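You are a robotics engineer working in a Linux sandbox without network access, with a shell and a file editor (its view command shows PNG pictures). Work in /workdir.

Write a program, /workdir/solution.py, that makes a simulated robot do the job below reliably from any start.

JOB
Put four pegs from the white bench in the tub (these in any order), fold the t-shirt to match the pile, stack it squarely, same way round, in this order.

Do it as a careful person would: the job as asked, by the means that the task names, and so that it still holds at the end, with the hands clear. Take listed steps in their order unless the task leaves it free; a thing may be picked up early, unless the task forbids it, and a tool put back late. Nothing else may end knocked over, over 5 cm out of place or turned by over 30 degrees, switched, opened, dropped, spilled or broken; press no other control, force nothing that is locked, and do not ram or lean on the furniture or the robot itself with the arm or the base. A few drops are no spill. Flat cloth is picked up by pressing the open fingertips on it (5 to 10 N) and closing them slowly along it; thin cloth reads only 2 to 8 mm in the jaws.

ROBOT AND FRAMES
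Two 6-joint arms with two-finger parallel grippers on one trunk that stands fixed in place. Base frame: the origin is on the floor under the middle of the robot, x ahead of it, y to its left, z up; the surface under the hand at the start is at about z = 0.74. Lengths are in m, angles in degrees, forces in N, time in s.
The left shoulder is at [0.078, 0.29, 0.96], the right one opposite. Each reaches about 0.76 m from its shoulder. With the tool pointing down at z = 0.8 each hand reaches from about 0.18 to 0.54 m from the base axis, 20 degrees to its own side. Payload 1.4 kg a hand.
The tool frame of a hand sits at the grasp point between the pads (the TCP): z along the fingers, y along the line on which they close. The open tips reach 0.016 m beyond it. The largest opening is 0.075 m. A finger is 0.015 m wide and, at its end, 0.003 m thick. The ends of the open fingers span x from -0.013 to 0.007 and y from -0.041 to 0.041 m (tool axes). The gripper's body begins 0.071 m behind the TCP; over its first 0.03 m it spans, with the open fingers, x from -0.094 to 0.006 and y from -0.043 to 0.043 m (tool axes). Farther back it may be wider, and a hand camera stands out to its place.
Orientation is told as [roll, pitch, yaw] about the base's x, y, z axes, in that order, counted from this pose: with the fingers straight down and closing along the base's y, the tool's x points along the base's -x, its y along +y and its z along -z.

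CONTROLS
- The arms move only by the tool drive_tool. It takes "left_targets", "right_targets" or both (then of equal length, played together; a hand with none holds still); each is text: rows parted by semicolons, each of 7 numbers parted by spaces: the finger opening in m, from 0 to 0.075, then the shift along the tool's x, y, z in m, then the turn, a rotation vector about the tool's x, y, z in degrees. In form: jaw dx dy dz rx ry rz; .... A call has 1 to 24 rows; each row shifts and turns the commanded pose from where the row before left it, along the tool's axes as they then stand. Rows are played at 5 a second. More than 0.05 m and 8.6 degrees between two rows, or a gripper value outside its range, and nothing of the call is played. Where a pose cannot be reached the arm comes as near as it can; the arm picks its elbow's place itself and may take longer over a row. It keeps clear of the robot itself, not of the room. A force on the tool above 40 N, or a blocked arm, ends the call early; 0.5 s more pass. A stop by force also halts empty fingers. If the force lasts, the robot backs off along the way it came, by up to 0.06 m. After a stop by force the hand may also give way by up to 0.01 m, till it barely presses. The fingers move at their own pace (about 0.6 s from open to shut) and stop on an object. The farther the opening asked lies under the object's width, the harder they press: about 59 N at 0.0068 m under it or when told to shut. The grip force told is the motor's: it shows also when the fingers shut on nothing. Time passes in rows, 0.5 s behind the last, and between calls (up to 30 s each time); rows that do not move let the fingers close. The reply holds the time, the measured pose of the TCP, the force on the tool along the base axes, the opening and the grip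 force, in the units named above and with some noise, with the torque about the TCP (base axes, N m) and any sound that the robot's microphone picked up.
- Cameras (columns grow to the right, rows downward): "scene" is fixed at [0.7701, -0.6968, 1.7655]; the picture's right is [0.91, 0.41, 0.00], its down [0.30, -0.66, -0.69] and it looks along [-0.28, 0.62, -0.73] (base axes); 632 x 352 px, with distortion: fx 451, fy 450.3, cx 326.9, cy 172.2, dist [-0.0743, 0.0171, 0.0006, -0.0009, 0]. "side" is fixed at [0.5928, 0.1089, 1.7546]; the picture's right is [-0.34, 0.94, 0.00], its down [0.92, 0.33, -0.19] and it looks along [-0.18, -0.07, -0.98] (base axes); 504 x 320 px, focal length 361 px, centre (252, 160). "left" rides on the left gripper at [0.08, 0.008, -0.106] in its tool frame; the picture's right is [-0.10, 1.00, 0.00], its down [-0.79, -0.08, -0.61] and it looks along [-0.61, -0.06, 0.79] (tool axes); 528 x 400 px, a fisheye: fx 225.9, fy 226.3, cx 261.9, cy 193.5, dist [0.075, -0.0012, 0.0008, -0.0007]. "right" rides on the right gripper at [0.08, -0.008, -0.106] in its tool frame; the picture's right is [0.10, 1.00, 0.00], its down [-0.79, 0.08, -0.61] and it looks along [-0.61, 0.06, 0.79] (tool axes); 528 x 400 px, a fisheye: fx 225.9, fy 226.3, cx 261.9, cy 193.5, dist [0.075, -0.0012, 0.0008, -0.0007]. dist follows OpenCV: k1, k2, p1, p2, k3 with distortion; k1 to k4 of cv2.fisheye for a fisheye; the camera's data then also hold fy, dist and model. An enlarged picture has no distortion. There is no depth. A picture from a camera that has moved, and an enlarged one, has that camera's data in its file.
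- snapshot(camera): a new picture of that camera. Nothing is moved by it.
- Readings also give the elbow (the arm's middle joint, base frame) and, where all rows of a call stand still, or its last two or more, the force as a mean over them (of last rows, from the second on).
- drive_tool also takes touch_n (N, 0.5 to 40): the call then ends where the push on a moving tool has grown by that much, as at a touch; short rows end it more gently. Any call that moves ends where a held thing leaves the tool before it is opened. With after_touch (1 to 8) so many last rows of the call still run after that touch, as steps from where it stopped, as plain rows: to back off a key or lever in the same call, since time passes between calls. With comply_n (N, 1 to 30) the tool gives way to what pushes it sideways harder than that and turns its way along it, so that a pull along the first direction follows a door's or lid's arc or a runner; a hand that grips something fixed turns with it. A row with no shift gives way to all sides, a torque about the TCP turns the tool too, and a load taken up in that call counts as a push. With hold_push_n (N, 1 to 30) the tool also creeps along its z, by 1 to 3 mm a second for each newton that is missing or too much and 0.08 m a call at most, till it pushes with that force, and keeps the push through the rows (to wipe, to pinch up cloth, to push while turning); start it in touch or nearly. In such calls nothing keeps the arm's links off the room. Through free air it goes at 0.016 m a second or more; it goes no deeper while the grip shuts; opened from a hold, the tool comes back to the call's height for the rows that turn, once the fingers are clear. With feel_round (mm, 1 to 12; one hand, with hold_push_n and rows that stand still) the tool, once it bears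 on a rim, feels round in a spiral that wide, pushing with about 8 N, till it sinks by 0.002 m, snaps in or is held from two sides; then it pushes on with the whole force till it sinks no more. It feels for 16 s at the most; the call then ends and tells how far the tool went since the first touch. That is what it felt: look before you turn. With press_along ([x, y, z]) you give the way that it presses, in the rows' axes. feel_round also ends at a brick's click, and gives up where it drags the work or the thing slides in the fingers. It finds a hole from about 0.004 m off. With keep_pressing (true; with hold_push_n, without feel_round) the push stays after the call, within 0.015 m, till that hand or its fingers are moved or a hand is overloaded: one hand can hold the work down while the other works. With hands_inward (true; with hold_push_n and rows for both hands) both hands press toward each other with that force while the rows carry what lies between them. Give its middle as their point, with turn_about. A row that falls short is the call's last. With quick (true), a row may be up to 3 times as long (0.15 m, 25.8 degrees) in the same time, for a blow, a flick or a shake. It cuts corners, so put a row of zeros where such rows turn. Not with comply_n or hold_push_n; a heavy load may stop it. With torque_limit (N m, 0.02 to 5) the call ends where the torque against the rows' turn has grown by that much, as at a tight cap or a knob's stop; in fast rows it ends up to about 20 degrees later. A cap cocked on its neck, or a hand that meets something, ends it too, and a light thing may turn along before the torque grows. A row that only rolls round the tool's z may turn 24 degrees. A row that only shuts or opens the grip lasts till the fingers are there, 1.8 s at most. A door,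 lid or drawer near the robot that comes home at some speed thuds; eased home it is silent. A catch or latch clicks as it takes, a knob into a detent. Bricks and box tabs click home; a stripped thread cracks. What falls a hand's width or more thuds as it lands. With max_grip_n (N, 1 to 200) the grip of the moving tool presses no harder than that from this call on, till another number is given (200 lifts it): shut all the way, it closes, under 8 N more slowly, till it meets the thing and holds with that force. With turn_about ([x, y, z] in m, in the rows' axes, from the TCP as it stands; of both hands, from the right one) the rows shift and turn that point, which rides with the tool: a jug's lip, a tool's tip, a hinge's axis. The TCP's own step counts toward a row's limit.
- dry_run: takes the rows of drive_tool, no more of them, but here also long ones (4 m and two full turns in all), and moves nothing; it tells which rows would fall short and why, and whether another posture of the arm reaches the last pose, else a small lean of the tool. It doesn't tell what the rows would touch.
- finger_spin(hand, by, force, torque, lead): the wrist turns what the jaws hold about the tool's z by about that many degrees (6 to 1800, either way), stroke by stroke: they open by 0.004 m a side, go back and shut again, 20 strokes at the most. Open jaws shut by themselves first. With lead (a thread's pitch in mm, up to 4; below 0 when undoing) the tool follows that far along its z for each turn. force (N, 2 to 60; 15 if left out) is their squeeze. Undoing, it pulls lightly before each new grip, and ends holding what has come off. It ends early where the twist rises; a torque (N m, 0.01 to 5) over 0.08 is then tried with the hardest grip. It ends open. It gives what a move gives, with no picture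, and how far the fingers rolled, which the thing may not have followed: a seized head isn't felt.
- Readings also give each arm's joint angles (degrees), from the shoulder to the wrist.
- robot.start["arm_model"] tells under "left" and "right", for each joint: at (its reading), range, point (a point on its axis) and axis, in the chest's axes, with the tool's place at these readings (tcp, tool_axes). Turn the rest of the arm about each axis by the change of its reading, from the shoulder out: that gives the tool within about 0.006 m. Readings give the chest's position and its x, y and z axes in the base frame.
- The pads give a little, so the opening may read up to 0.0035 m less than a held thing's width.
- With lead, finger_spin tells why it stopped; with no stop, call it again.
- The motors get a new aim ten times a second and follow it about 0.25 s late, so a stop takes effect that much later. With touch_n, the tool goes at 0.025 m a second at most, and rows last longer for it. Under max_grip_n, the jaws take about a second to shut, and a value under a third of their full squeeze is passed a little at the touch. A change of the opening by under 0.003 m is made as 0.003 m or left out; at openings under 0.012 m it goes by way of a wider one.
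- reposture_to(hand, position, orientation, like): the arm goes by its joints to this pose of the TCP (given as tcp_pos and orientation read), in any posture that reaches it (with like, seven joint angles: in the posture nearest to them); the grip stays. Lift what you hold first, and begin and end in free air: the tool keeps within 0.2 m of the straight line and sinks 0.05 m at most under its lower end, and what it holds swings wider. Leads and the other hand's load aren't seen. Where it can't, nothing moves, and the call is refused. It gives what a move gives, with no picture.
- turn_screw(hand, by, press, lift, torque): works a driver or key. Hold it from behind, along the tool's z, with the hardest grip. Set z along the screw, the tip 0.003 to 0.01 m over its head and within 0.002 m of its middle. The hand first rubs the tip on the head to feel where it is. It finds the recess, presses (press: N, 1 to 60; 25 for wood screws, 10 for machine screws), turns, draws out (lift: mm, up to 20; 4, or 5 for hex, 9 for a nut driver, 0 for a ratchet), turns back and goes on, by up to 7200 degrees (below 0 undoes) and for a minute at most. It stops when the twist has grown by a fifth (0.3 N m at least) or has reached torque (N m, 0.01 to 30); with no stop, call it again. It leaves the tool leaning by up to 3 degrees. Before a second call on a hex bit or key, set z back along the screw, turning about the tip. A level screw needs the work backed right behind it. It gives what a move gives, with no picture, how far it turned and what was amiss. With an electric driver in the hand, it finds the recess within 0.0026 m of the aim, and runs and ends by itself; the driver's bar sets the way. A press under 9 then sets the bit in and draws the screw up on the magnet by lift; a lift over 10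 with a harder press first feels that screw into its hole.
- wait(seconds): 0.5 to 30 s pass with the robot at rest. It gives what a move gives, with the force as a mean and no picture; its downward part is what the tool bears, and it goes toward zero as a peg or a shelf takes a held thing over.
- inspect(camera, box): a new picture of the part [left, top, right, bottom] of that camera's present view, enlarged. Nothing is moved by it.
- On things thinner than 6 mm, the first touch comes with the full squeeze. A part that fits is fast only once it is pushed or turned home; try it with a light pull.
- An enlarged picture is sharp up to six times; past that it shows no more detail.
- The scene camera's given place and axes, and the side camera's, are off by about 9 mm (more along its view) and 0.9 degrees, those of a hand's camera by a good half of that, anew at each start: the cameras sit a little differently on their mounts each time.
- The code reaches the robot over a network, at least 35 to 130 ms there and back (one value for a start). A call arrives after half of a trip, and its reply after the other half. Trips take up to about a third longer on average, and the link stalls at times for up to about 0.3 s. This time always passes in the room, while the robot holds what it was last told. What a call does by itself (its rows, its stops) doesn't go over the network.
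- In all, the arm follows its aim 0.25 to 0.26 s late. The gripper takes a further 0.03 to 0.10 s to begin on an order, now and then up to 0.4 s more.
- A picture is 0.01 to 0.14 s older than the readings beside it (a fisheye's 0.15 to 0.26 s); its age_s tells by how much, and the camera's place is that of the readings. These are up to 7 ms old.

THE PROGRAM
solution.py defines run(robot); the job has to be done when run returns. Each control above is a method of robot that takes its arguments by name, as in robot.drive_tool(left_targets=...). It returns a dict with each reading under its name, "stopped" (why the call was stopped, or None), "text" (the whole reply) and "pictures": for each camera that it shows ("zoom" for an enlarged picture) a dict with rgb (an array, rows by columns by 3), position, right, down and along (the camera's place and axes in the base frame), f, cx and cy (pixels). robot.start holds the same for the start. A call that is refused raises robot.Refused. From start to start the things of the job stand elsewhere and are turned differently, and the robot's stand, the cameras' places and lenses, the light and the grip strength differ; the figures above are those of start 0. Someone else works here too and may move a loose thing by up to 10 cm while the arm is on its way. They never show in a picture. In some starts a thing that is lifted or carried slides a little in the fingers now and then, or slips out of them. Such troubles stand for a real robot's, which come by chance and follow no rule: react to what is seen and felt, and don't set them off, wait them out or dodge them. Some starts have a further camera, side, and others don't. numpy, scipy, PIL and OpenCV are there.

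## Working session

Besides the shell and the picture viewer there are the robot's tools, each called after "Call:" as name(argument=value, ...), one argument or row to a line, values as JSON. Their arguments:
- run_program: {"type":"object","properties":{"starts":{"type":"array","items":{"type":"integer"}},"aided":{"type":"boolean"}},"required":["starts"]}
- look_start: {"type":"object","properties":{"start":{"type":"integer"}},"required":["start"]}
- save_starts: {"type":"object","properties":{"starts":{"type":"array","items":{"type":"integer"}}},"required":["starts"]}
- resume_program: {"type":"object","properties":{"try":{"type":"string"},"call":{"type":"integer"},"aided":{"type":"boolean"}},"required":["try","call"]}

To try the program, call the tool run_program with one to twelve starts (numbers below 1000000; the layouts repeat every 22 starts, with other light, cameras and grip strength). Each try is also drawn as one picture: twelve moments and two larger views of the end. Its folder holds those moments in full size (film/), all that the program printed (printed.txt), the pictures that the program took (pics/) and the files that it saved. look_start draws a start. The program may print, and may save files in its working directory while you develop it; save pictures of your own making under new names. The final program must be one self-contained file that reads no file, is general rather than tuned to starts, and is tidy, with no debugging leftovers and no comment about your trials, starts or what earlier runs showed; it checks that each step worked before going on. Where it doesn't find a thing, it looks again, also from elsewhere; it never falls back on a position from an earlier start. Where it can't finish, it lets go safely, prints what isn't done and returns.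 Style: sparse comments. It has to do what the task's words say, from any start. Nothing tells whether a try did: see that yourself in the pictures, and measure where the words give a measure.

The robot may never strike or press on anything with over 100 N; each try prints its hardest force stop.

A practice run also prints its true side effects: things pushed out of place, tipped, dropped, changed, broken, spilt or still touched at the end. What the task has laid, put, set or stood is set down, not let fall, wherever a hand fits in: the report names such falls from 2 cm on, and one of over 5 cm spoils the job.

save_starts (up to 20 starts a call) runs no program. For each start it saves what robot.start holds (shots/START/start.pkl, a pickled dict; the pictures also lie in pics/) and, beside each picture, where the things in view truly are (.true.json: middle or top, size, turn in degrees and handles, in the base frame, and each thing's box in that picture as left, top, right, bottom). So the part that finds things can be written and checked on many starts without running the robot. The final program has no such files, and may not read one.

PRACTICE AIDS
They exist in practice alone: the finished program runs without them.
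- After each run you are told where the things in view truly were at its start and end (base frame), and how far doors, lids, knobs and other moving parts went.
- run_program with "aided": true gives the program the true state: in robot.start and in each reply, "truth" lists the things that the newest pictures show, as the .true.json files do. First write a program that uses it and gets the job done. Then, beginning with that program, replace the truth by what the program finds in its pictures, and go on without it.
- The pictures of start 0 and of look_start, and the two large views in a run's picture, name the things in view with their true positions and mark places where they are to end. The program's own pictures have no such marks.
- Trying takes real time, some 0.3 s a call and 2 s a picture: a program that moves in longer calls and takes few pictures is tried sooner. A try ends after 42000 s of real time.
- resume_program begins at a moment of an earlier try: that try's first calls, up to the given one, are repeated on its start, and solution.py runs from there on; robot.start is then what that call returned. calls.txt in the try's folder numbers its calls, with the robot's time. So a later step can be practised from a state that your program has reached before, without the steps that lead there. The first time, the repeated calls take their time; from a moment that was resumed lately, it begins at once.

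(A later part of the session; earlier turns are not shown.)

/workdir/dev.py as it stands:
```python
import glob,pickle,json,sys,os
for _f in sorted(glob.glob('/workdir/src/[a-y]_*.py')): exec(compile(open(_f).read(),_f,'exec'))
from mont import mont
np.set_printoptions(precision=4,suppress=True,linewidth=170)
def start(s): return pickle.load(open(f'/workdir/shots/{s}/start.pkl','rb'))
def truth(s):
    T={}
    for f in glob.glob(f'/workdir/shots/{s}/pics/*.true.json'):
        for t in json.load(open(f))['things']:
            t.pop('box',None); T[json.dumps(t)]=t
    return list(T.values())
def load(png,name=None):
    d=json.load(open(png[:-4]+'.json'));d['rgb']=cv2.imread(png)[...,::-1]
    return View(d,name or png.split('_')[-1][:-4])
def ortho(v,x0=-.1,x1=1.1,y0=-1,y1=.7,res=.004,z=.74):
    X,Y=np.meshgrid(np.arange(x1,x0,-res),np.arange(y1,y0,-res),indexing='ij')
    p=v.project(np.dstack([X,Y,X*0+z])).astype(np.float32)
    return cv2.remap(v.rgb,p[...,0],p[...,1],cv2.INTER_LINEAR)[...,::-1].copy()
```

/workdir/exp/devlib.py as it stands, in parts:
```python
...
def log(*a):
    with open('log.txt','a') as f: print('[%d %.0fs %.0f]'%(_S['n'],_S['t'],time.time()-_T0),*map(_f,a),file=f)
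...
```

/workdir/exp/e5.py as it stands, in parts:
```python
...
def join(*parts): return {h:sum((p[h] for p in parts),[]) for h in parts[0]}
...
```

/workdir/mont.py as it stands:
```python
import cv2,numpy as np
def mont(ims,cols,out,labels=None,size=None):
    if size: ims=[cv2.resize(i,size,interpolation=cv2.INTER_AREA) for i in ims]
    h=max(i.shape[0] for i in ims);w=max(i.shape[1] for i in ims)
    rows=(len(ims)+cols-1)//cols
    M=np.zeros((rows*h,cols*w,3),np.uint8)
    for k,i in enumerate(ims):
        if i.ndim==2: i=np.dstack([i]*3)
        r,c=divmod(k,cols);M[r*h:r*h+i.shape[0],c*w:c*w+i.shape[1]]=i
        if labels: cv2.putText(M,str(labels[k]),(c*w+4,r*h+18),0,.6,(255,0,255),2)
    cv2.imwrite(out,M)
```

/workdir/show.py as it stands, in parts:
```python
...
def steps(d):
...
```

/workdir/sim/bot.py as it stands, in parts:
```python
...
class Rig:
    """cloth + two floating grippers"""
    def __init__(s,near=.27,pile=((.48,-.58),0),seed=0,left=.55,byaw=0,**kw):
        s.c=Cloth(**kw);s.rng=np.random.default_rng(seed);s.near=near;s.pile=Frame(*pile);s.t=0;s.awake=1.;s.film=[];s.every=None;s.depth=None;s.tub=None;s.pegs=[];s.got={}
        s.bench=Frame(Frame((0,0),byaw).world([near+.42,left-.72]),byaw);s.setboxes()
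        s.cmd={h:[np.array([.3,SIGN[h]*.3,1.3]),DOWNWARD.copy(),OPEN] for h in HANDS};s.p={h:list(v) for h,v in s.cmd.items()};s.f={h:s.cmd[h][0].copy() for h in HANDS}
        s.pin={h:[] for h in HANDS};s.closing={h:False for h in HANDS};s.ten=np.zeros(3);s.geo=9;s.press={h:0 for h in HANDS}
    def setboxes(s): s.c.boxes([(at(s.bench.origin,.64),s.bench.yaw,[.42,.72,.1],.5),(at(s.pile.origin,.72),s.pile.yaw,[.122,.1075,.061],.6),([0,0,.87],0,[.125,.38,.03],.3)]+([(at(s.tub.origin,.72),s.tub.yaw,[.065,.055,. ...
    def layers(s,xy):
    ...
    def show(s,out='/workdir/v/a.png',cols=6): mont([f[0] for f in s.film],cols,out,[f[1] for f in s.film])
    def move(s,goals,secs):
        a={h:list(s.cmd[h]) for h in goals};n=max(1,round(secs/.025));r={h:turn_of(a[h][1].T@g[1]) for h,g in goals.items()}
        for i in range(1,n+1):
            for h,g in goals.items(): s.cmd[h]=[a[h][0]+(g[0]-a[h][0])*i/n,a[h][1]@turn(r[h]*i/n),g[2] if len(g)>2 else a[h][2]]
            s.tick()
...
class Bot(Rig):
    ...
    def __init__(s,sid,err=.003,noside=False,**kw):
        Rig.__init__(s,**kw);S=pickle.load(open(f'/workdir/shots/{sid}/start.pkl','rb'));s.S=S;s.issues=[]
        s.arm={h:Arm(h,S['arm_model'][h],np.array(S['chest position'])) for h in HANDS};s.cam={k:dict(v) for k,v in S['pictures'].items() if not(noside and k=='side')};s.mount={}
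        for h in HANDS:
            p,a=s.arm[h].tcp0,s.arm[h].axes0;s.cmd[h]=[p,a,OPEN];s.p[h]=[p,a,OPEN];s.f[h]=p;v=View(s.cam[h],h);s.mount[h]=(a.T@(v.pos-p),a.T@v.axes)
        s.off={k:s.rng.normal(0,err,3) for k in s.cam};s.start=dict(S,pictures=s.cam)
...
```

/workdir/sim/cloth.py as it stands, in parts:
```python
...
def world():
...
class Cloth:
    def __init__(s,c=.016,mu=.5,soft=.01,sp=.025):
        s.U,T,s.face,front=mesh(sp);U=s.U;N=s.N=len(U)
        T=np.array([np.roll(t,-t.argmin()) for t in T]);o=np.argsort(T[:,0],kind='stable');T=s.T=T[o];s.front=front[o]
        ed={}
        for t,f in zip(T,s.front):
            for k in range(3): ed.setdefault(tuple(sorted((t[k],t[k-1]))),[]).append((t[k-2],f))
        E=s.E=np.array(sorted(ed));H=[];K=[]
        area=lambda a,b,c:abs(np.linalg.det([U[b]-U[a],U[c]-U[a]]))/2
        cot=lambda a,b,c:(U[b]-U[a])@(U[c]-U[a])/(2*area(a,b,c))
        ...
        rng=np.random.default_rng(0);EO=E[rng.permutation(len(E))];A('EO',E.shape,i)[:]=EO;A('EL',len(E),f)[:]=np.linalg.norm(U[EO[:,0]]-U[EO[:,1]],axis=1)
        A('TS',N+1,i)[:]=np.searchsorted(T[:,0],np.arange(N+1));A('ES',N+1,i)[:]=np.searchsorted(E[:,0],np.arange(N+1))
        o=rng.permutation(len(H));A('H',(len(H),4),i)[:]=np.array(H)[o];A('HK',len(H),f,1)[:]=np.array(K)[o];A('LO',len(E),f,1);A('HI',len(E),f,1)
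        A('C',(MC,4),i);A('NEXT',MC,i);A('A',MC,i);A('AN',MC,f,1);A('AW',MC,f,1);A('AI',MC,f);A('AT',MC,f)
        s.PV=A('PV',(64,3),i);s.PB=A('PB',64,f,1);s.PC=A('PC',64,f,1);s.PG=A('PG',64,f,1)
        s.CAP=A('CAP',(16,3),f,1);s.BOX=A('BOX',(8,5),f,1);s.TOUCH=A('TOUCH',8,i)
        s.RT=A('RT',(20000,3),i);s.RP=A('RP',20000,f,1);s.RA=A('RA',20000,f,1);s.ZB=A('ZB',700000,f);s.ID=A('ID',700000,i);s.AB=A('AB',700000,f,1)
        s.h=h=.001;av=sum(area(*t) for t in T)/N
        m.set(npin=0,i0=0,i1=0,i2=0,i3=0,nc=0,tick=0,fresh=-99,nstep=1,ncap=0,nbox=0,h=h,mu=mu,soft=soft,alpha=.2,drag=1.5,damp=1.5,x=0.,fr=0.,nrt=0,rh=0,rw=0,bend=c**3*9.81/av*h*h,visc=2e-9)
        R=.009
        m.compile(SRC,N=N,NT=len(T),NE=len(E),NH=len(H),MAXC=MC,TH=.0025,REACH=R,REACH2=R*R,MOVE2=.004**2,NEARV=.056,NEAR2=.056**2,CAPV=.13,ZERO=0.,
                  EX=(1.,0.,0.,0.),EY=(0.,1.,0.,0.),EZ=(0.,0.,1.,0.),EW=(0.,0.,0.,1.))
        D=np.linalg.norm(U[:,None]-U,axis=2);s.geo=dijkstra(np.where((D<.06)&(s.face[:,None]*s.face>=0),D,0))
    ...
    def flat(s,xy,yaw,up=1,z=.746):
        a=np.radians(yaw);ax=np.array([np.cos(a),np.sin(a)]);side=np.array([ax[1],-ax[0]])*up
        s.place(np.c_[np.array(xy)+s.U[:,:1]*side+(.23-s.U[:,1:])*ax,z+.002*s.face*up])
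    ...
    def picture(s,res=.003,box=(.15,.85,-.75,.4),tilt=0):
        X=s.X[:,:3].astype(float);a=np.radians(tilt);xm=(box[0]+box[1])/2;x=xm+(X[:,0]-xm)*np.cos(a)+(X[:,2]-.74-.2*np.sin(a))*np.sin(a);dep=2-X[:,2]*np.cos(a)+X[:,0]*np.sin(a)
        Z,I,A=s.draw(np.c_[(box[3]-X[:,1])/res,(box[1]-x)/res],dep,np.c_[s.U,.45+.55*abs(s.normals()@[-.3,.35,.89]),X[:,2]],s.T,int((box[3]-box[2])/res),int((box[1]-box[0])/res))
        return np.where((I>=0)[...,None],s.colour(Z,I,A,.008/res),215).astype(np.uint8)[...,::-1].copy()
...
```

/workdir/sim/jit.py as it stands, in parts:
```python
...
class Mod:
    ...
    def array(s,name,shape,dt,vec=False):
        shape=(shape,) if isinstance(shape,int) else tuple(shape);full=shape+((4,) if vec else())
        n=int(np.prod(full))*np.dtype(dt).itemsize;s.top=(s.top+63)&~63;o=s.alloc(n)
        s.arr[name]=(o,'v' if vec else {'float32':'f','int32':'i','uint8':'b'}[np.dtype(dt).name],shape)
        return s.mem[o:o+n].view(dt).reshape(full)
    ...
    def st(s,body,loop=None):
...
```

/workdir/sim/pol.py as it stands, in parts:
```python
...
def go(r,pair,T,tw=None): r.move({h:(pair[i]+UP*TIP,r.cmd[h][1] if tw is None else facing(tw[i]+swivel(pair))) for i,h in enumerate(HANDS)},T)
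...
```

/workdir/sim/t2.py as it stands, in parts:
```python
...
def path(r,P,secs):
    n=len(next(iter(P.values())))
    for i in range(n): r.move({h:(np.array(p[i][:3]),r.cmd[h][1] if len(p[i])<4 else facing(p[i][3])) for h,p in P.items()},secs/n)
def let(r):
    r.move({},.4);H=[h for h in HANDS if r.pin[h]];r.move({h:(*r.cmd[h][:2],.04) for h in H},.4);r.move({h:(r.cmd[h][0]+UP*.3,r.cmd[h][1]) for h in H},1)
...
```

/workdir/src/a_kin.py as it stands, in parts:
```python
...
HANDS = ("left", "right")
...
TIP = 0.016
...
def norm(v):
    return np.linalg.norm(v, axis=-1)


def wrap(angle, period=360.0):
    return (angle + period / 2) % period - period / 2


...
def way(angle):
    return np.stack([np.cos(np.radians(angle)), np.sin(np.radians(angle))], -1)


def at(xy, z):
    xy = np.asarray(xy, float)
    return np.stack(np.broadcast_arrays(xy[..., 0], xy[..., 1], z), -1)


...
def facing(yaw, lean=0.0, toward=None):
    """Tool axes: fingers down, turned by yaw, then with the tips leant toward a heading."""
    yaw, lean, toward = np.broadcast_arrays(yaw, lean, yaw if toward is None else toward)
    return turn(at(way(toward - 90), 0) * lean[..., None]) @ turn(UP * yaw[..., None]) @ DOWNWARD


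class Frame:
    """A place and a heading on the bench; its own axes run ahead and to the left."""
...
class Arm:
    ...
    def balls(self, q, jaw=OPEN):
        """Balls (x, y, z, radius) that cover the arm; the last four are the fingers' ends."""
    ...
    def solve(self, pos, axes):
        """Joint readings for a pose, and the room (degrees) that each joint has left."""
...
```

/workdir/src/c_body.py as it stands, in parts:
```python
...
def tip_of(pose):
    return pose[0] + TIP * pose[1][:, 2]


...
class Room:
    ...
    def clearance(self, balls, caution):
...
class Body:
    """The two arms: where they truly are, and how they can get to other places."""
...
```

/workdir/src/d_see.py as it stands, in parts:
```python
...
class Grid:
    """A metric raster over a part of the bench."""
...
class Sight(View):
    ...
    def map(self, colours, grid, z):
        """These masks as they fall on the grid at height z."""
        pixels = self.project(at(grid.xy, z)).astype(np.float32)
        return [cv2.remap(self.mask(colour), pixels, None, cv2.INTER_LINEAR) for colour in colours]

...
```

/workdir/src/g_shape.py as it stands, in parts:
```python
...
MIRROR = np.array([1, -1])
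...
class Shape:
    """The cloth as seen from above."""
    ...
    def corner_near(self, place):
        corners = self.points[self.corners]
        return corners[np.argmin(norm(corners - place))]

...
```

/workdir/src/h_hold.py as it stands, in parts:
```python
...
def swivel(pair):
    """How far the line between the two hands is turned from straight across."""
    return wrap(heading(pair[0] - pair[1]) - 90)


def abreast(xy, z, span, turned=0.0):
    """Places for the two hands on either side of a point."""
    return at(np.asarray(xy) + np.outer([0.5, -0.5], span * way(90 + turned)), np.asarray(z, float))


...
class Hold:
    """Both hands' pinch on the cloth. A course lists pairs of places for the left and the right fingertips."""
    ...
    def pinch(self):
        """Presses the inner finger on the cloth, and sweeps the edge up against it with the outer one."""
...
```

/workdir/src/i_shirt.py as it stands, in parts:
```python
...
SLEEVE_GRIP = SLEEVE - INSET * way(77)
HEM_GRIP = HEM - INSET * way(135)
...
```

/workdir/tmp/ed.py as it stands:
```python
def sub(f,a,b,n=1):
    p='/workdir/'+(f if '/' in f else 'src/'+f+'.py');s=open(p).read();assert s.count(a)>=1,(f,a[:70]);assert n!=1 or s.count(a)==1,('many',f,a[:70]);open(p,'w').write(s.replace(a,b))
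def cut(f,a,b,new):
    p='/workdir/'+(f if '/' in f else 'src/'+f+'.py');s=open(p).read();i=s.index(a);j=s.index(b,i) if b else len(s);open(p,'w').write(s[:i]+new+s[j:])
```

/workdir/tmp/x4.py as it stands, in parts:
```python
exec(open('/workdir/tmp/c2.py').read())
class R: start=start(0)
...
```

View /workdir/v/a.png

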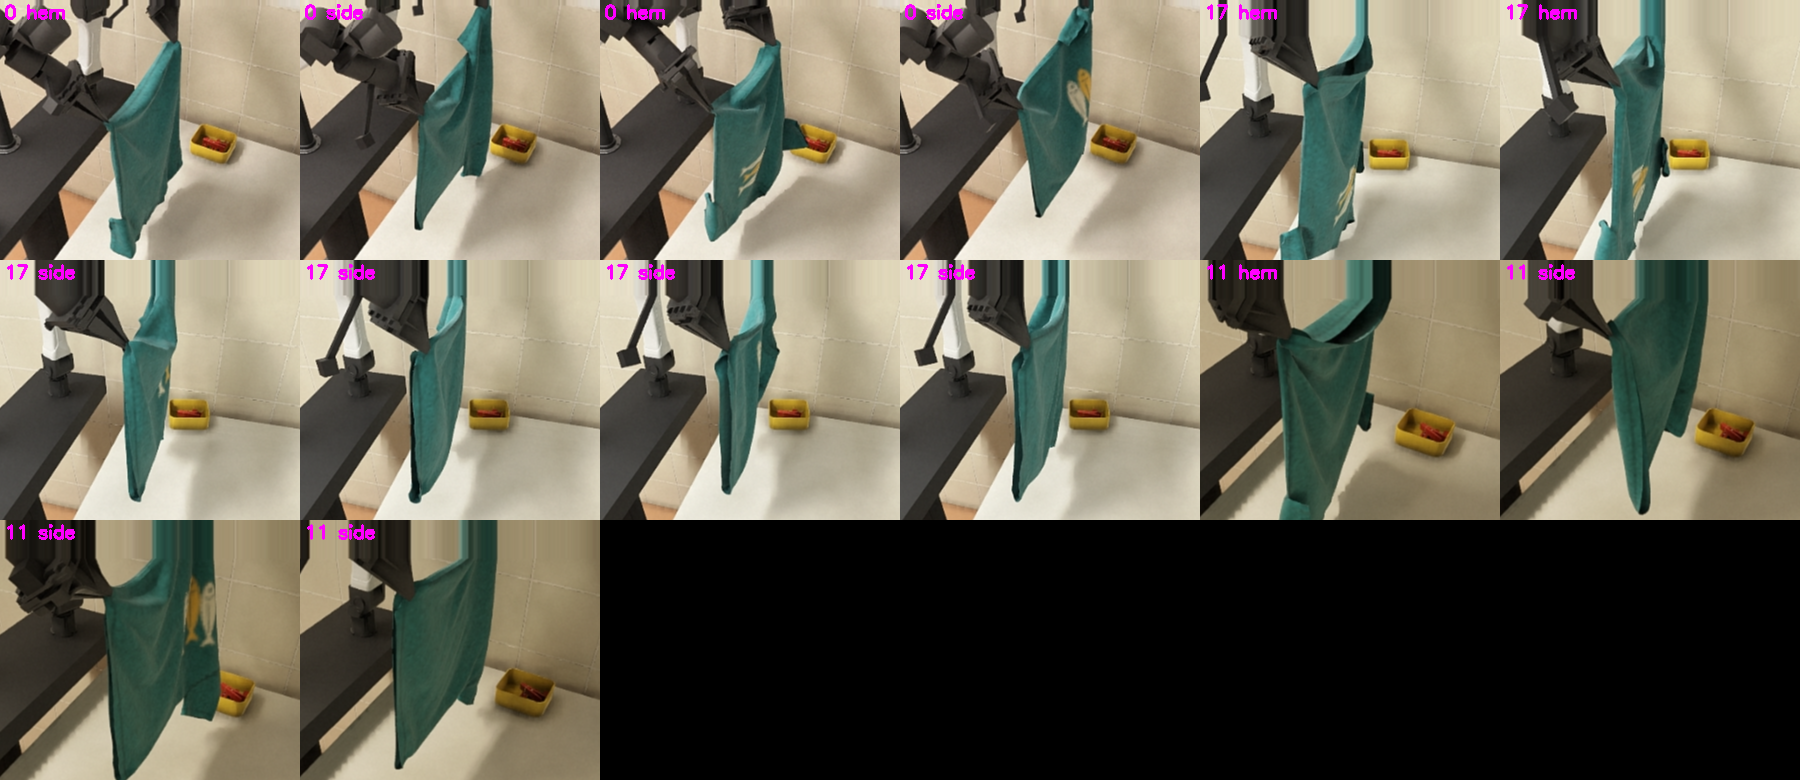

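```bash
cd /workdir/sim; python3 - <<'E'
import sys;sys.path.insert(0,'/workdir/tmp')
from ed import *
sub('sim/cloth.py','def __init__(s,c=.016,mu=.5,soft=.01,sp=.025):','def __init__(s,c=.016,mu=.5,soft=.01,sp=.025,drag=1.5,damp=1.5,alpha=.2):')
sub('sim/cloth.py','alpha=.2,drag=1.5,damp=1.5,x=0.','alpha=alpha,drag=drag,damp=damp,x=0.')
sub('sim/bot.py','left=.55,byaw=0,**kw):\n        s.c=','left=.55,byaw=0,fr=.5,**kw):\n        s.fr=fr;s.c=')
sub('sim/bot.py','[.42,.72,.1],.5)','[.42,.72,.1],s.fr)')
E
cat > lab.py <<'E'
from pol import *
from multiprocessing import Pool
cv2.setNumThreads(0)
def fly(r,course,speed,axes=None):
    for k,pair in enumerate(course):
        A=[r.cmd[h][1] for h in HANDS] if axes is None else axes[k]
        now=np.array([tip_of(r.cmd[h]) for h in HANDS]);r.move({h:(pair[i]-A[i][:,2]*TIP,A[i]) for i,h in enumerate(HANDS)},max(norm(pair-now).max()/speed,.1))
def take(r,pts,out,jaw=.042):
    pinch(r,{h:(pts[i]+.004*way(out[i]),wrap(out[i]-90-swivel(pts),180)+swivel(pts)) for i,h in enumerate(HANDS)},.008) if 0 else None
    tw=wrap(np.array(out)-90-swivel(pts),180);g=lambda z,j:{h:(at(pts[i]+j/2*way(out[i]),z),facing(tw[i]+swivel(pts)),j) for i,h in enumerate(HANDS)}
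    r.move(g(.85,jaw),.3);r.move({},.5);r.move(g(.75,jaw),.3);r.move({},.5);r.move(g(.755,0),.8);return tw
def hang(r,pts,tw,heights,span,lane=.03,x=.42):
    go(r,at(pts,.84),.4,tw);go(r,abreast((pts.mean(0)+[x,lane])/2,1.04,span,swivel(pts)/2),.6,tw);go(r,abreast([x,lane],heights,span),.6,tw);r.move({},.8)
def pic(r,res=.004,tilt=0): return r.c.picture(res,(.17,.85,-.36,.38),tilt)
def sheet(f,jobs,cols=10):
    R=Pool(2).map(f,jobs,1);F=sum(R,[]);mont([x[0] for x in F],cols,'/workdir/v/a.png',[x[1] for x in F])
E
cat > u1.py <<'E'
from lab import *
def f(kw):
    r=Rig(near=.2,**kw);out=[];lab=' '.join('%g'%v for v in kw.values())
    r.c.flat((.45,0),90,1);r.move({},.3);F=Frame((.45,0),90);pts=F.world([HEM_GRIP*MIRROR,HEM_GRIP]);tw=take(r,pts,[90-135,90+135]);sp=.305
    hang(r,pts,tw,1.23,sp);r.move({},.8);C=[abreast([x,.03],z,sp) for x,z in((.69,1.21),(.55,1.),(.37,.82),(.3,.76))]
    fly(r,C[:1],.45);fly(r,C[1:3],.43);fly(r,C[3:],.23);let(r);out.append((pic(r),lab))
    r.c.flat((.5,0),0,1);r.move({},.3);F=Frame((.5,0),0);pts=F.world([SLEEVE_GRIP,HEM_GRIP]);tw=take(r,pts,[77,135]);sp=.316;hang(r,pts,tw,[1.29,1.205],sp,.08)
    c=.285;fl=np.array([.135,.051]);y=.187-np.array([0,sp])
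    for x,z,T in[([.69,.69],[1.28,1.195],.6),([.56,.57],[1.08,1.0],.85),([c-.01,c+.025],[.94,.86],1.15),([c-.042,c-.008],[.925,.845],.6),(c+.1*fl,.752+fl,.35),(c+.55*fl,.755+.65*fl,.4),(c+fl-.008,.77+0*fl,.45)]: go(r,np.c_[x,y,z],T)
    let(r);out.append((pic(r),'%.3f'%r.c.X[:,2].max()));return out
sheet(f,[dict(c=c,damp=d,fr=fr,mu=.8) for c in(.01,.014,.018) for d,fr in((.3,.5),(1.5,.5),(4,.5),(4,1),(8,.5))])
E
export OPENBLAS_NUM_THREADS=1; time python3 u1.py
```

```text
multiprocessing.pool.RemoteTraceback: 
"""
Traceback (most recent call last):
  File "/workdir/sim/u1.py", line 3, in f
    r=Rig(near=.2,**kw);out=[];lab=' '.join('%g'%v for v in kw.values())
  File "/workdir/sim/bot.py", line 11, in __init__
    s.fr=fr;s.c=Cloth(**kw);s.rng=np.random.default_rng(seed);s.near=near;s.pile=Frame(*pile);s.t=0;s.awake=1.;s.film=[];s.every=None;s.depth=None;s.tub=None;s.pegs=[];s.got={}
                ~~~~~^^^^^^
  File "/workdir/sim/cloth.py", line 184, in __init__
    m.compile(SRC,N=N,NT=len(T),NE=len(E),NH=len(H),MAXC=MC,TH=.0025,REACH=R,REACH2=R*R,MOVE2=.004**2,NEARV=.056,NEAR2=.056**2,CAPV=.13,ZERO=0.,
    ~~~~~~~~~^^^^^^^^^^^^^^^^^^^^^^^^^^^^^^^^^^^^^^^^^^^^^^^^^^^^^^^^^^^^^^^^^^^^^^^^^^^^^^^^^^^^^^^^^^^^^^^^^^^^^^^^^^^^^^^^^^^^^^^^^^^^^^^^^^^
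  File "/workdir/sim/jit.py", line 145, in compile
    s.here(s.fn[f.name]);s.st(f.body);s.c+=b'\xc3';entry[f.name]=len(s.c)
                         ~~~~^^^^^^^^
  File "/workdir/sim/jit.py", line 136, in st
    s.st(n.body,(c,b));s.here(c);s.op('','FF',0,(s.slot(v)[0],None),1);s.jump('E9',a);s.here(b)
    ~~~~^^^^^^^^^^^^^^
  File "/workdir/sim/jit.py", line 136, in st
    s.st(n.body,(c,b));s.here(c);s.op('','FF',0,(s.slot(v)[0],None),1);s.jump('E9',a);s.here(b)
    ~~~~^^^^^^^^^^^^^^
  File "/workdir/sim/jit.py", line 130, in st
    s.here(a);s.st(n.orelse,loop);s.here(b)
              ~~~~^^^^^^^^^^^^^^^
  File "/workdir/sim/jit.py", line 122, in st
    t=s.ex(n.value);g=n.targets[0]
  File "/workdir/sim/jit.py", line 80, in ex
    m=s.second(e.right,i,x,t)
  File "/workdir/sim/jit.py", line 58, in second
    if t=='v': assert s.ex(e,i,x+1)=='v',ast.unparse(e);return x+1
                      ~~~~^^^^^^^^^
  File "/workdir/sim/jit.py", line 80, in ex
    m=s.second(e.right,i,x,t)
  File "/workdir/sim/jit.py", line 58, in second
    if t=='v': assert s.ex(e,i,x+1)=='v',ast.unparse(e);return x+1
                      ~~~~^^^^^^^^^
  File "/workdir/sim/jit.py", line 80, in ex
    m=s.second(e.right,i,x,t)
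  File "/workdir/sim/jit.py", line 57, in second
    if c is None and isinstance(e,ast.Name): s.slot(e.id);return (s.slot(e.id,t)[0],None)
                                                                  ~~~~~~^^^^^^^^
  File "/workdir/sim/jit.py", line 18, in slot
    assert t in(None,s.var[name][1]),'type of '+name;return s.var[name]
           ^^^^^^^^^^^^^^^^^^^^^^^^^
AssertionError: type of h
"""

The above exception was the direct cause of the following exception:

Traceback (most recent call last):
  File "/workdir/sim/u1.py", line 11, in <module>
    sheet(f,[dict(c=c,damp=d,fr=fr,mu=.8) for c in(.01,.014,.018) for d,fr in((.3,.5),(1.5,.5),(4,.5),(4,1),(8,.5))])
    ~~~~~^^^^^^^^^^^^^^^^^^^^^^^^^^^^^^^^^^^^^^^^^^^^^^^^^^^^^^^^^^^^^^^^^^^^^^^^^^^^^^^^^^^^^^^^^^^^^^^^^^^^^^^^^^^^
  File "/workdir/sim/lab.py", line 16, in sheet
    R=Pool(2).map(f,jobs,1);F=sum(R,[]);mont([x[0] for x in F],cols,'/workdir/v/a.png',[x[1] for x in F])
AssertionError: type of h

real	0m33.245s
user	1m4.398s
sys	0m0.254s
```

View /workdir/v/a.png

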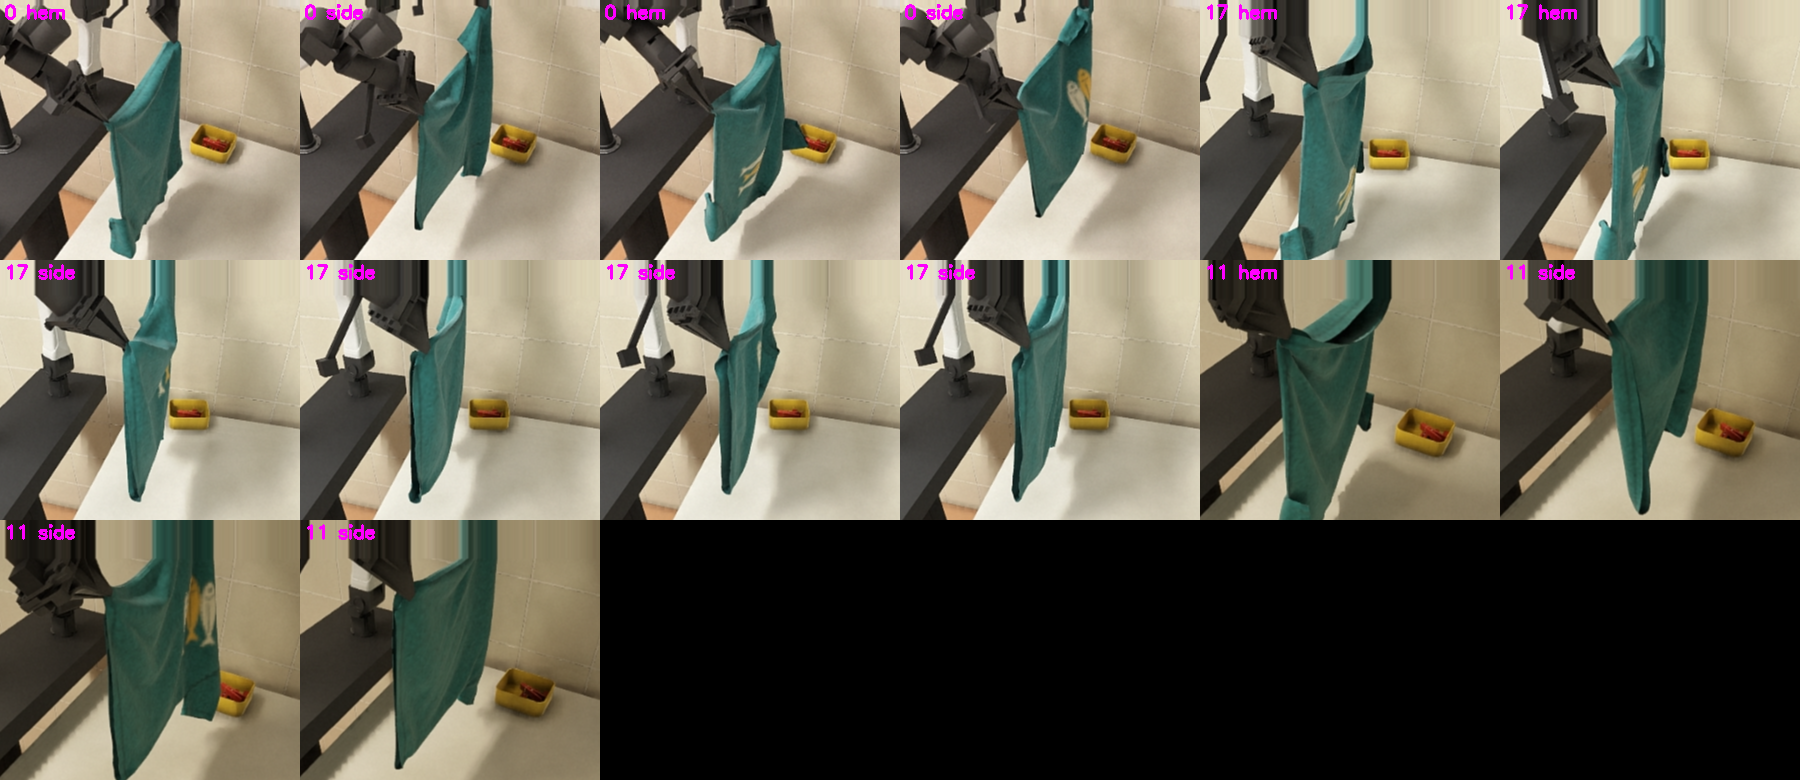

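```bash
cd /workdir/sim; sed -i 's/alpha=alpha,drag=drag,damp=damp,x=0./alpha=float(alpha),drag=float(drag),damp=float(damp),x=0./; s/h=h,mu=mu,soft=soft/h=h,mu=float(mu),soft=float(soft)/' cloth.py; export OPENBLAS_NUM_THREADS=1; rm ../v/a.png; time python3 u1.py 2>&1 | tail -3
```

```text
real	1m22.297s
user	2m32.905s
sys	0m0.238s
```

View /workdir/v/a.png

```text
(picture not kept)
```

```bash
cd /workdir; sed -i 's/drag=1.5,damp=1.5,alpha=.2)/drag=1.5,damp=5.,alpha=.2)/; s/def __init__(s,c=.016,mu=.5/def __init__(s,c=.015,mu=.7/' sim/cloth.py; cat > tmp/x6.py <<'E'
import sys,re;sys.argv=['x']
exec(open('/workdir/show.py').read().split("if __name__")[0])
V={}
for d,n,hand in((10,132,'left'),(16,166,'left'),(11,196,'right'),(6,192,'right'),(14,150,'left'),(14,150,'right'),(16,135,'right'),(11,202,'right'),(10,167,'left'),(2,0,'right')):
    class R: start=start(d)
    b=Body(R);st=pickle.load(open(f'runs/014_start{d}/state.pkl','rb'))
    for h,bi in zip(HANDS,st[2]): b.arm[h].bias=bi
    s=[s for s in steps(f'runs/014_start{d}') if 'pile' in s and s['n']>=n][0];G=Grid((0.08,-0.86),(0.9,0.68),0.003)
    m=np.zeros(G.xy.shape[:2],np.uint8);cv2.fillPoly(m,[np.int32((s['outline']-G.low)/G.step+.5)[:,::-1]],1);sh=Shape(G,m>0);pts=s['lines'][-1]
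    P=[sh.pinch(sh.corner_near(p)) for p in pts];span=.3
    H=Hold(b,P,[at(pts,.84),abreast((pts.mean(0)+[.42,.05])/2,1.04,span,swivel(pts)/2),abreast([.42,.05],1.23,span)])
    if not H.plan: print(d,'none');continue
    for k in(1,2):
        p=H.approach.poses[hand][k];q=b.arm[hand].solve(*p)[0];B=b.arm[hand].balls(q,.042);c=b.room.clearance(B,0)[:-4];i=c.argmin()
        print(d,s['n'],hand,tip_of(p).round(3),q.round(),'z',p[1][:,2].round(2),'x',p[1][:,0].round(2),'ball',i,B[i].round(3),'cam',B[14].round(3),'body',B[12].round(3)) if k==2 else 0
E
python3 - < tmp/x6.py; grep -A3 "^.13[23] " runs/014_start10/log.txt | cut -c1-250 | tail -5; ls runs/014_start10/film runs/014_start10/pics | head -30; cat runs/014_start10/printed.txt | head
```

```text
10 132 left [0.257 0.231 0.728] [ 17.  17. 149.   7. 100.  65.] z [ 0.11  0.14 -0.98] x [-0.62 -0.77 -0.18] ball 14 [0.188 0.146 0.843 0.018] cam [0.188 0.146 0.843 0.018] body [0.271 0.248 0.855 0.05 ]
16 166 left [0.219 0.157 0.728] [ 31.  17. 151.  12.  92.  98.] z [ 0.01  0.03 -1.  ] x [-0.38 -0.92 -0.03] ball 14 [0.185 0.073 0.857 0.018] cam [0.185 0.073 0.857 0.018] body [0.235 0.195 0.85  0.05 ]
11 196 right [ 0.223 -0.147  0.728] [ 30.  18. 150.  12.  89.  95.] z [-0.01  0.02 -1.  ] x [-0.43  0.9   0.02] ball 14 [ 0.187 -0.071  0.862  0.018] cam [ 0.187 -0.071  0.862  0.018] body [ 0.242 -0.189  0.848  0.05 ]
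6 192 right [ 0.272 -0.211  0.728] [ 33.  19. 147.  13.  89. -99.] z [-0.  0. -1.] x [ 0.68 -0.74 -0.  ] ball 15 [ 0.195 -0.185  0.812  0.025] cam [ 0.331 -0.276  0.86   0.018] body [ 0.243 -0.179  0.849  0.05 ]
14 150 left [0.235 0.219 0.728] [ 33.  16. 152.  12.  86. -67.] z [-0.01 -0.06 -1.  ] x [ 0.16  0.98 -0.06] ball 16 [0.185 0.16  0.816 0.025] cam [0.25  0.313 0.855 0.018] body [0.229 0.183 0.851 0.05 ]
14 150 right [ 0.233 -0.152  0.728] [ 30.  18. 148.  11.  89.  93.] z [-0.    0.01 -1.  ] x [-0.44  0.9   0.01] ball 14 [ 0.195 -0.075  0.861  0.018] cam [ 0.195 -0.075  0.861  0.018] body [ 0.252 -0.193  0.849  0.05 ]
16 135 right [ 0.254 -0.181  0.728] [ 21.  18. 150.   5.  87.  73.] z [ 0.07  0.05 -1.  ] x [-0.62  0.79 -0.01] ball 14 [ 0.19  -0.118  0.859  0.018] cam [ 0.19  -0.118  0.859  0.018] body [ 0.272 -0.221  0.849  0.05 ]
11 203 right [ 0.218 -0.134  0.728] [ 51.  26. 135.  20.  91. -28.] z [-0.01 -0.04 -1.  ] x [-0.2  -0.98  0.04] ball 17 [ 0.185 -0.106  0.805  0.025] cam [ 0.202 -0.215  0.863  0.018] body [ 0.228 -0.087  0.847  0.05 ]
10 167 left [0.257 0.236 0.728] [ 16.  17. 149.   6.  99.  62.] z [ 0.11  0.13 -0.98] x [-0.64 -0.75 -0.17] ball 14 [0.186 0.153 0.843 0.018] cam [0.186 0.153 0.843 0.018] body [0.272 0.253 0.855 0.05 ]
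2 92 right [ 0.574 -0.16   0.728] [15. 68. 50. 48. 94. 14.] z [ 0.26  0.01 -0.96] x [-0.96 -0.04 -0.26] ball 0 [ 0.138 -0.278  0.984  0.045] cam [ 0.456 -0.165  0.832  0.018] body [ 0.585 -0.16   0.856  0.05 ]
[133 180s 1981]   > stopped in row 14 (left hand): the force on the tool passed its limit at 56 N (the readings are from after the stop); the commanded pose is now the me
[133 180s 1981] FAIL a movement was stopped (stopped in row 14 (left hand): the force on the tool passed its limit at 56 N (the readings are from after the stop); the commanded pose is now the measured one)
[139 184s 2093] seen [['tub', array([0.48 , 0.371]), 177], ['pile', array([ 0.477, -0.559]), 30]] 0.8392
[139 184s 2093] match 0.6113 False [0.448 0.027] -84.7057 0.1315
[139 184s 2093] choice hem [[0.275, 0.2189], [0.542, 0.1594]] 2.5369
runs/014_start10/film:
00_0s.png
01_18s.png
02_52s.png
03_71s.png
04_95s.png
05_118s.png
06_151s.png
07_169s.png
08_200s.png
09_234s.png
10_290s.png
11_311s.png

runs/014_start10/pics:
000_left.json
000_left.png
000_right.json
000_right.png
000_scene.json
000_scene.png
000_side.json
000_side.png
002_side.json
002_side.png
003_scene.json
003_scene.png
004_left.json
004_left.png
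005_right.json
```

```bash
cd /workdir; cat > tmp/l2.py <<'E'
import re,sys,glob,numpy as np
np.set_printoptions(precision=1,suppress=True,linewidth=200)
L=[0,2,6,7,8,10,11,12,14,16,17,19];D=[]
for k,s in enumerate(L):
    for l in open(f'runs/014_start{s}/log.txt'):
        if 'pinched' in l:
            v=np.array(list(map(float,re.findall(r'-?\d+\.\d+(?:e-?\d+)?',l.split('pinched')[1]))))
            for h in(0,1): D.append((s,h,np.hypot(v[3*h]-.06,v[3*h+1]-(.3,-.3)[h]),(v[3*h+2]-.728)*1e3,v[6+h]*1e3,v[8+h],k%4>0))
D=np.array(D)
for a in np.arange(.16,.72,.05):
    m=(D[:,2]>=a)&(D[:,2]<a+.05)
    if m.any(): print('%.2f n%3d lag'%(a+.025,m.sum()),np.percentile(D[m,3],[5,50,95]),'F',np.percentile(D[m,5],[5,50,95]),'w',np.percentile(D[m,4],[10,50,90]),'miss',(D[m,4]<1.25).sum())
for an in(0,1):
    m=(D[:,6]==an)&(D[:,2]<.55);print('anchor',an,m.sum(),np.percentile(D[m,4],[5,10,25,50,90]))
for s in L: print(s,[(np.median(D[m,3]).round() if m.any() else 0) for h in(0,1) for a,b in((0,.4),(.4,.55),(.55,.63),(.63,1)) for m in[(D[:,0]==s)&(D[:,1]==h)&(D[:,2]>a)&(D[:,2]<b)]].__repr__().replace('np.float64',''))
print(np.histogram(D[:,4],np.arange(0,10,.5))[0])
E
python3 tmp/l2.py; grep -h stretch runs/014_start{7,17}/log.txt | cut -d']' -f2 | tr '\n' ' ' | sed 's/stretch//g' | cut -c1-900
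```

```text
0.18 n  2 lag [11.9 12.  12.1] F [16.8 17.2 17.7] w [2.7 3.2 3.8] miss 0
0.24 n 14 lag [11.  12.1 13.5] F [ 9.8 16.1 21.8] w [ 2.8  3.5 30.4] miss 0
0.29 n 31 lag [ 9.6 13.5 14.9] F [ 8.1 11.5 15. ] w [2.7 3.9 4.7] miss 0
0.34 n 15 lag [ 9.7 12.1 14.5] F [5.5 7.3 9.9] w [3.2 4.  4.3] miss 0
0.39 n  7 lag [ 7.5 13.2 15.7] F [3.9 6.1 8.1] w [0.5 2.3 4. ] miss 2
0.44 n 18 lag [10.  13.  21.7] F [3.3 5.5 9. ] w [2.  3.2 4.5] miss 1
0.49 n 39 lag [ 8.  12.  18.9] F [2.3 3.8 6.9] w [2.2 3.  3.9] miss 2
0.54 n 63 lag [ 3.7 12.9 21.6] F [1.6 3.7 6. ] w [2.3 3.  3.8] miss 2
0.59 n 50 lag [ 8.2 15.9 26.3] F [0.4 3.  5.8] w [0.  3.  3.6] miss 10
0.64 n 46 lag [12.3 18.1 23.9] F [0.8 2.2 3.8] w [0.  2.7 3.8] miss 11
0.69 n  6 lag [14.6 22.9 27.8] F [1.1 2.2 2.8] w [0.  0.1 2.4] miss 4
0.74 n  1 lag [26.8 26.8 26.8] F [1.4 1.4 1.4] w [0. 0. 0.] miss 1
anchor 0 24 [2.2 2.3 2.5 2.8 4.1]
anchor 1 157 [1.7 2.3 2.8 3.4 4.3]
0 [0, (19.0), (25.0), (27.0), (11.0), (17.0), (19.0), 0]
2 [(13.0), (17.0), (16.0), (19.0), (12.0), (9.0), 0, 0]
6 [(14.0), (19.0), (20.0), (22.0), (11.0), (13.0), (16.0), 0]
7 [(15.0), (11.0), (13.0), 0, (13.0), (14.0), (14.0), (15.0)]
8 [(14.0), (19.0), (19.0), (20.0), (14.0), (10.0), (13.0), 0]
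10 [(15.0), (24.0), (27.0), (28.0), (12.0), (10.0), (15.0), (14.0)]
11 [(12.0), (17.0), (15.0), (16.0), (13.0), (13.0), (24.0), (17.0)]
12 [(15.0), (12.0), (15.0), (19.0), (13.0), (12.0), (22.0), 0]
14 [(12.0), (20.0), (19.0), (23.0), (13.0), (11.0), (17.0), 0]
16 [(14.0), (16.0), (20.0), (19.0), (13.0), (12.0), (16.0), (15.0)]
17 [(9.0), (8.0), (8.0), (13.0), (9.0), (4.0), 0, 0]
19 [(14.0), (21.0), (20.0), (23.0), (11.0), (11.0), (13.0), 0]
[29  2  4  6 27 61 57 56 35  7  4  0  0  1  0  0  0  1  0]
  0.1914 0.1921   0.2514 0.2486   0.3114 0.2869   0.3714 0.3115   0.27 0.2709   0.33 0.3242   0.39 0.3613   0.2596 0.2638   0.3196 0.3203   0.3796 0.3779   0.4396 0.4228   0.4996 0.4519   0.341 0.3395   0.401 0.387   0.461 0.4175   0.3816 0.3763   0.4416 0.423   0.5016 0.4492   0.3372 0.3363   0.3972 0.3849   0.4572 0.4145   0.3772 0.3738   0.4372 0.4201   0.4972 0.4448   0.3393 0.3393   0.3993 0.3888   0.4593 0.421   0.2834 0.2809   0.3434 0.3282   0.4034 0.3563   0.1868 0.185   0.2468 0.243   0.3068 0.3021   0.3668 0.3611   0.4268 0.4186   0.4868 0.4558   0.2876 0.2861   0.3476 0.3271   0.4076 0.3514   0.293 0.2942   0.353 0.3391   0.413 0.3667   0.2562 0.2543   0.3162 0.3123   0.3762 0.3676   0.4362 0.398 
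```

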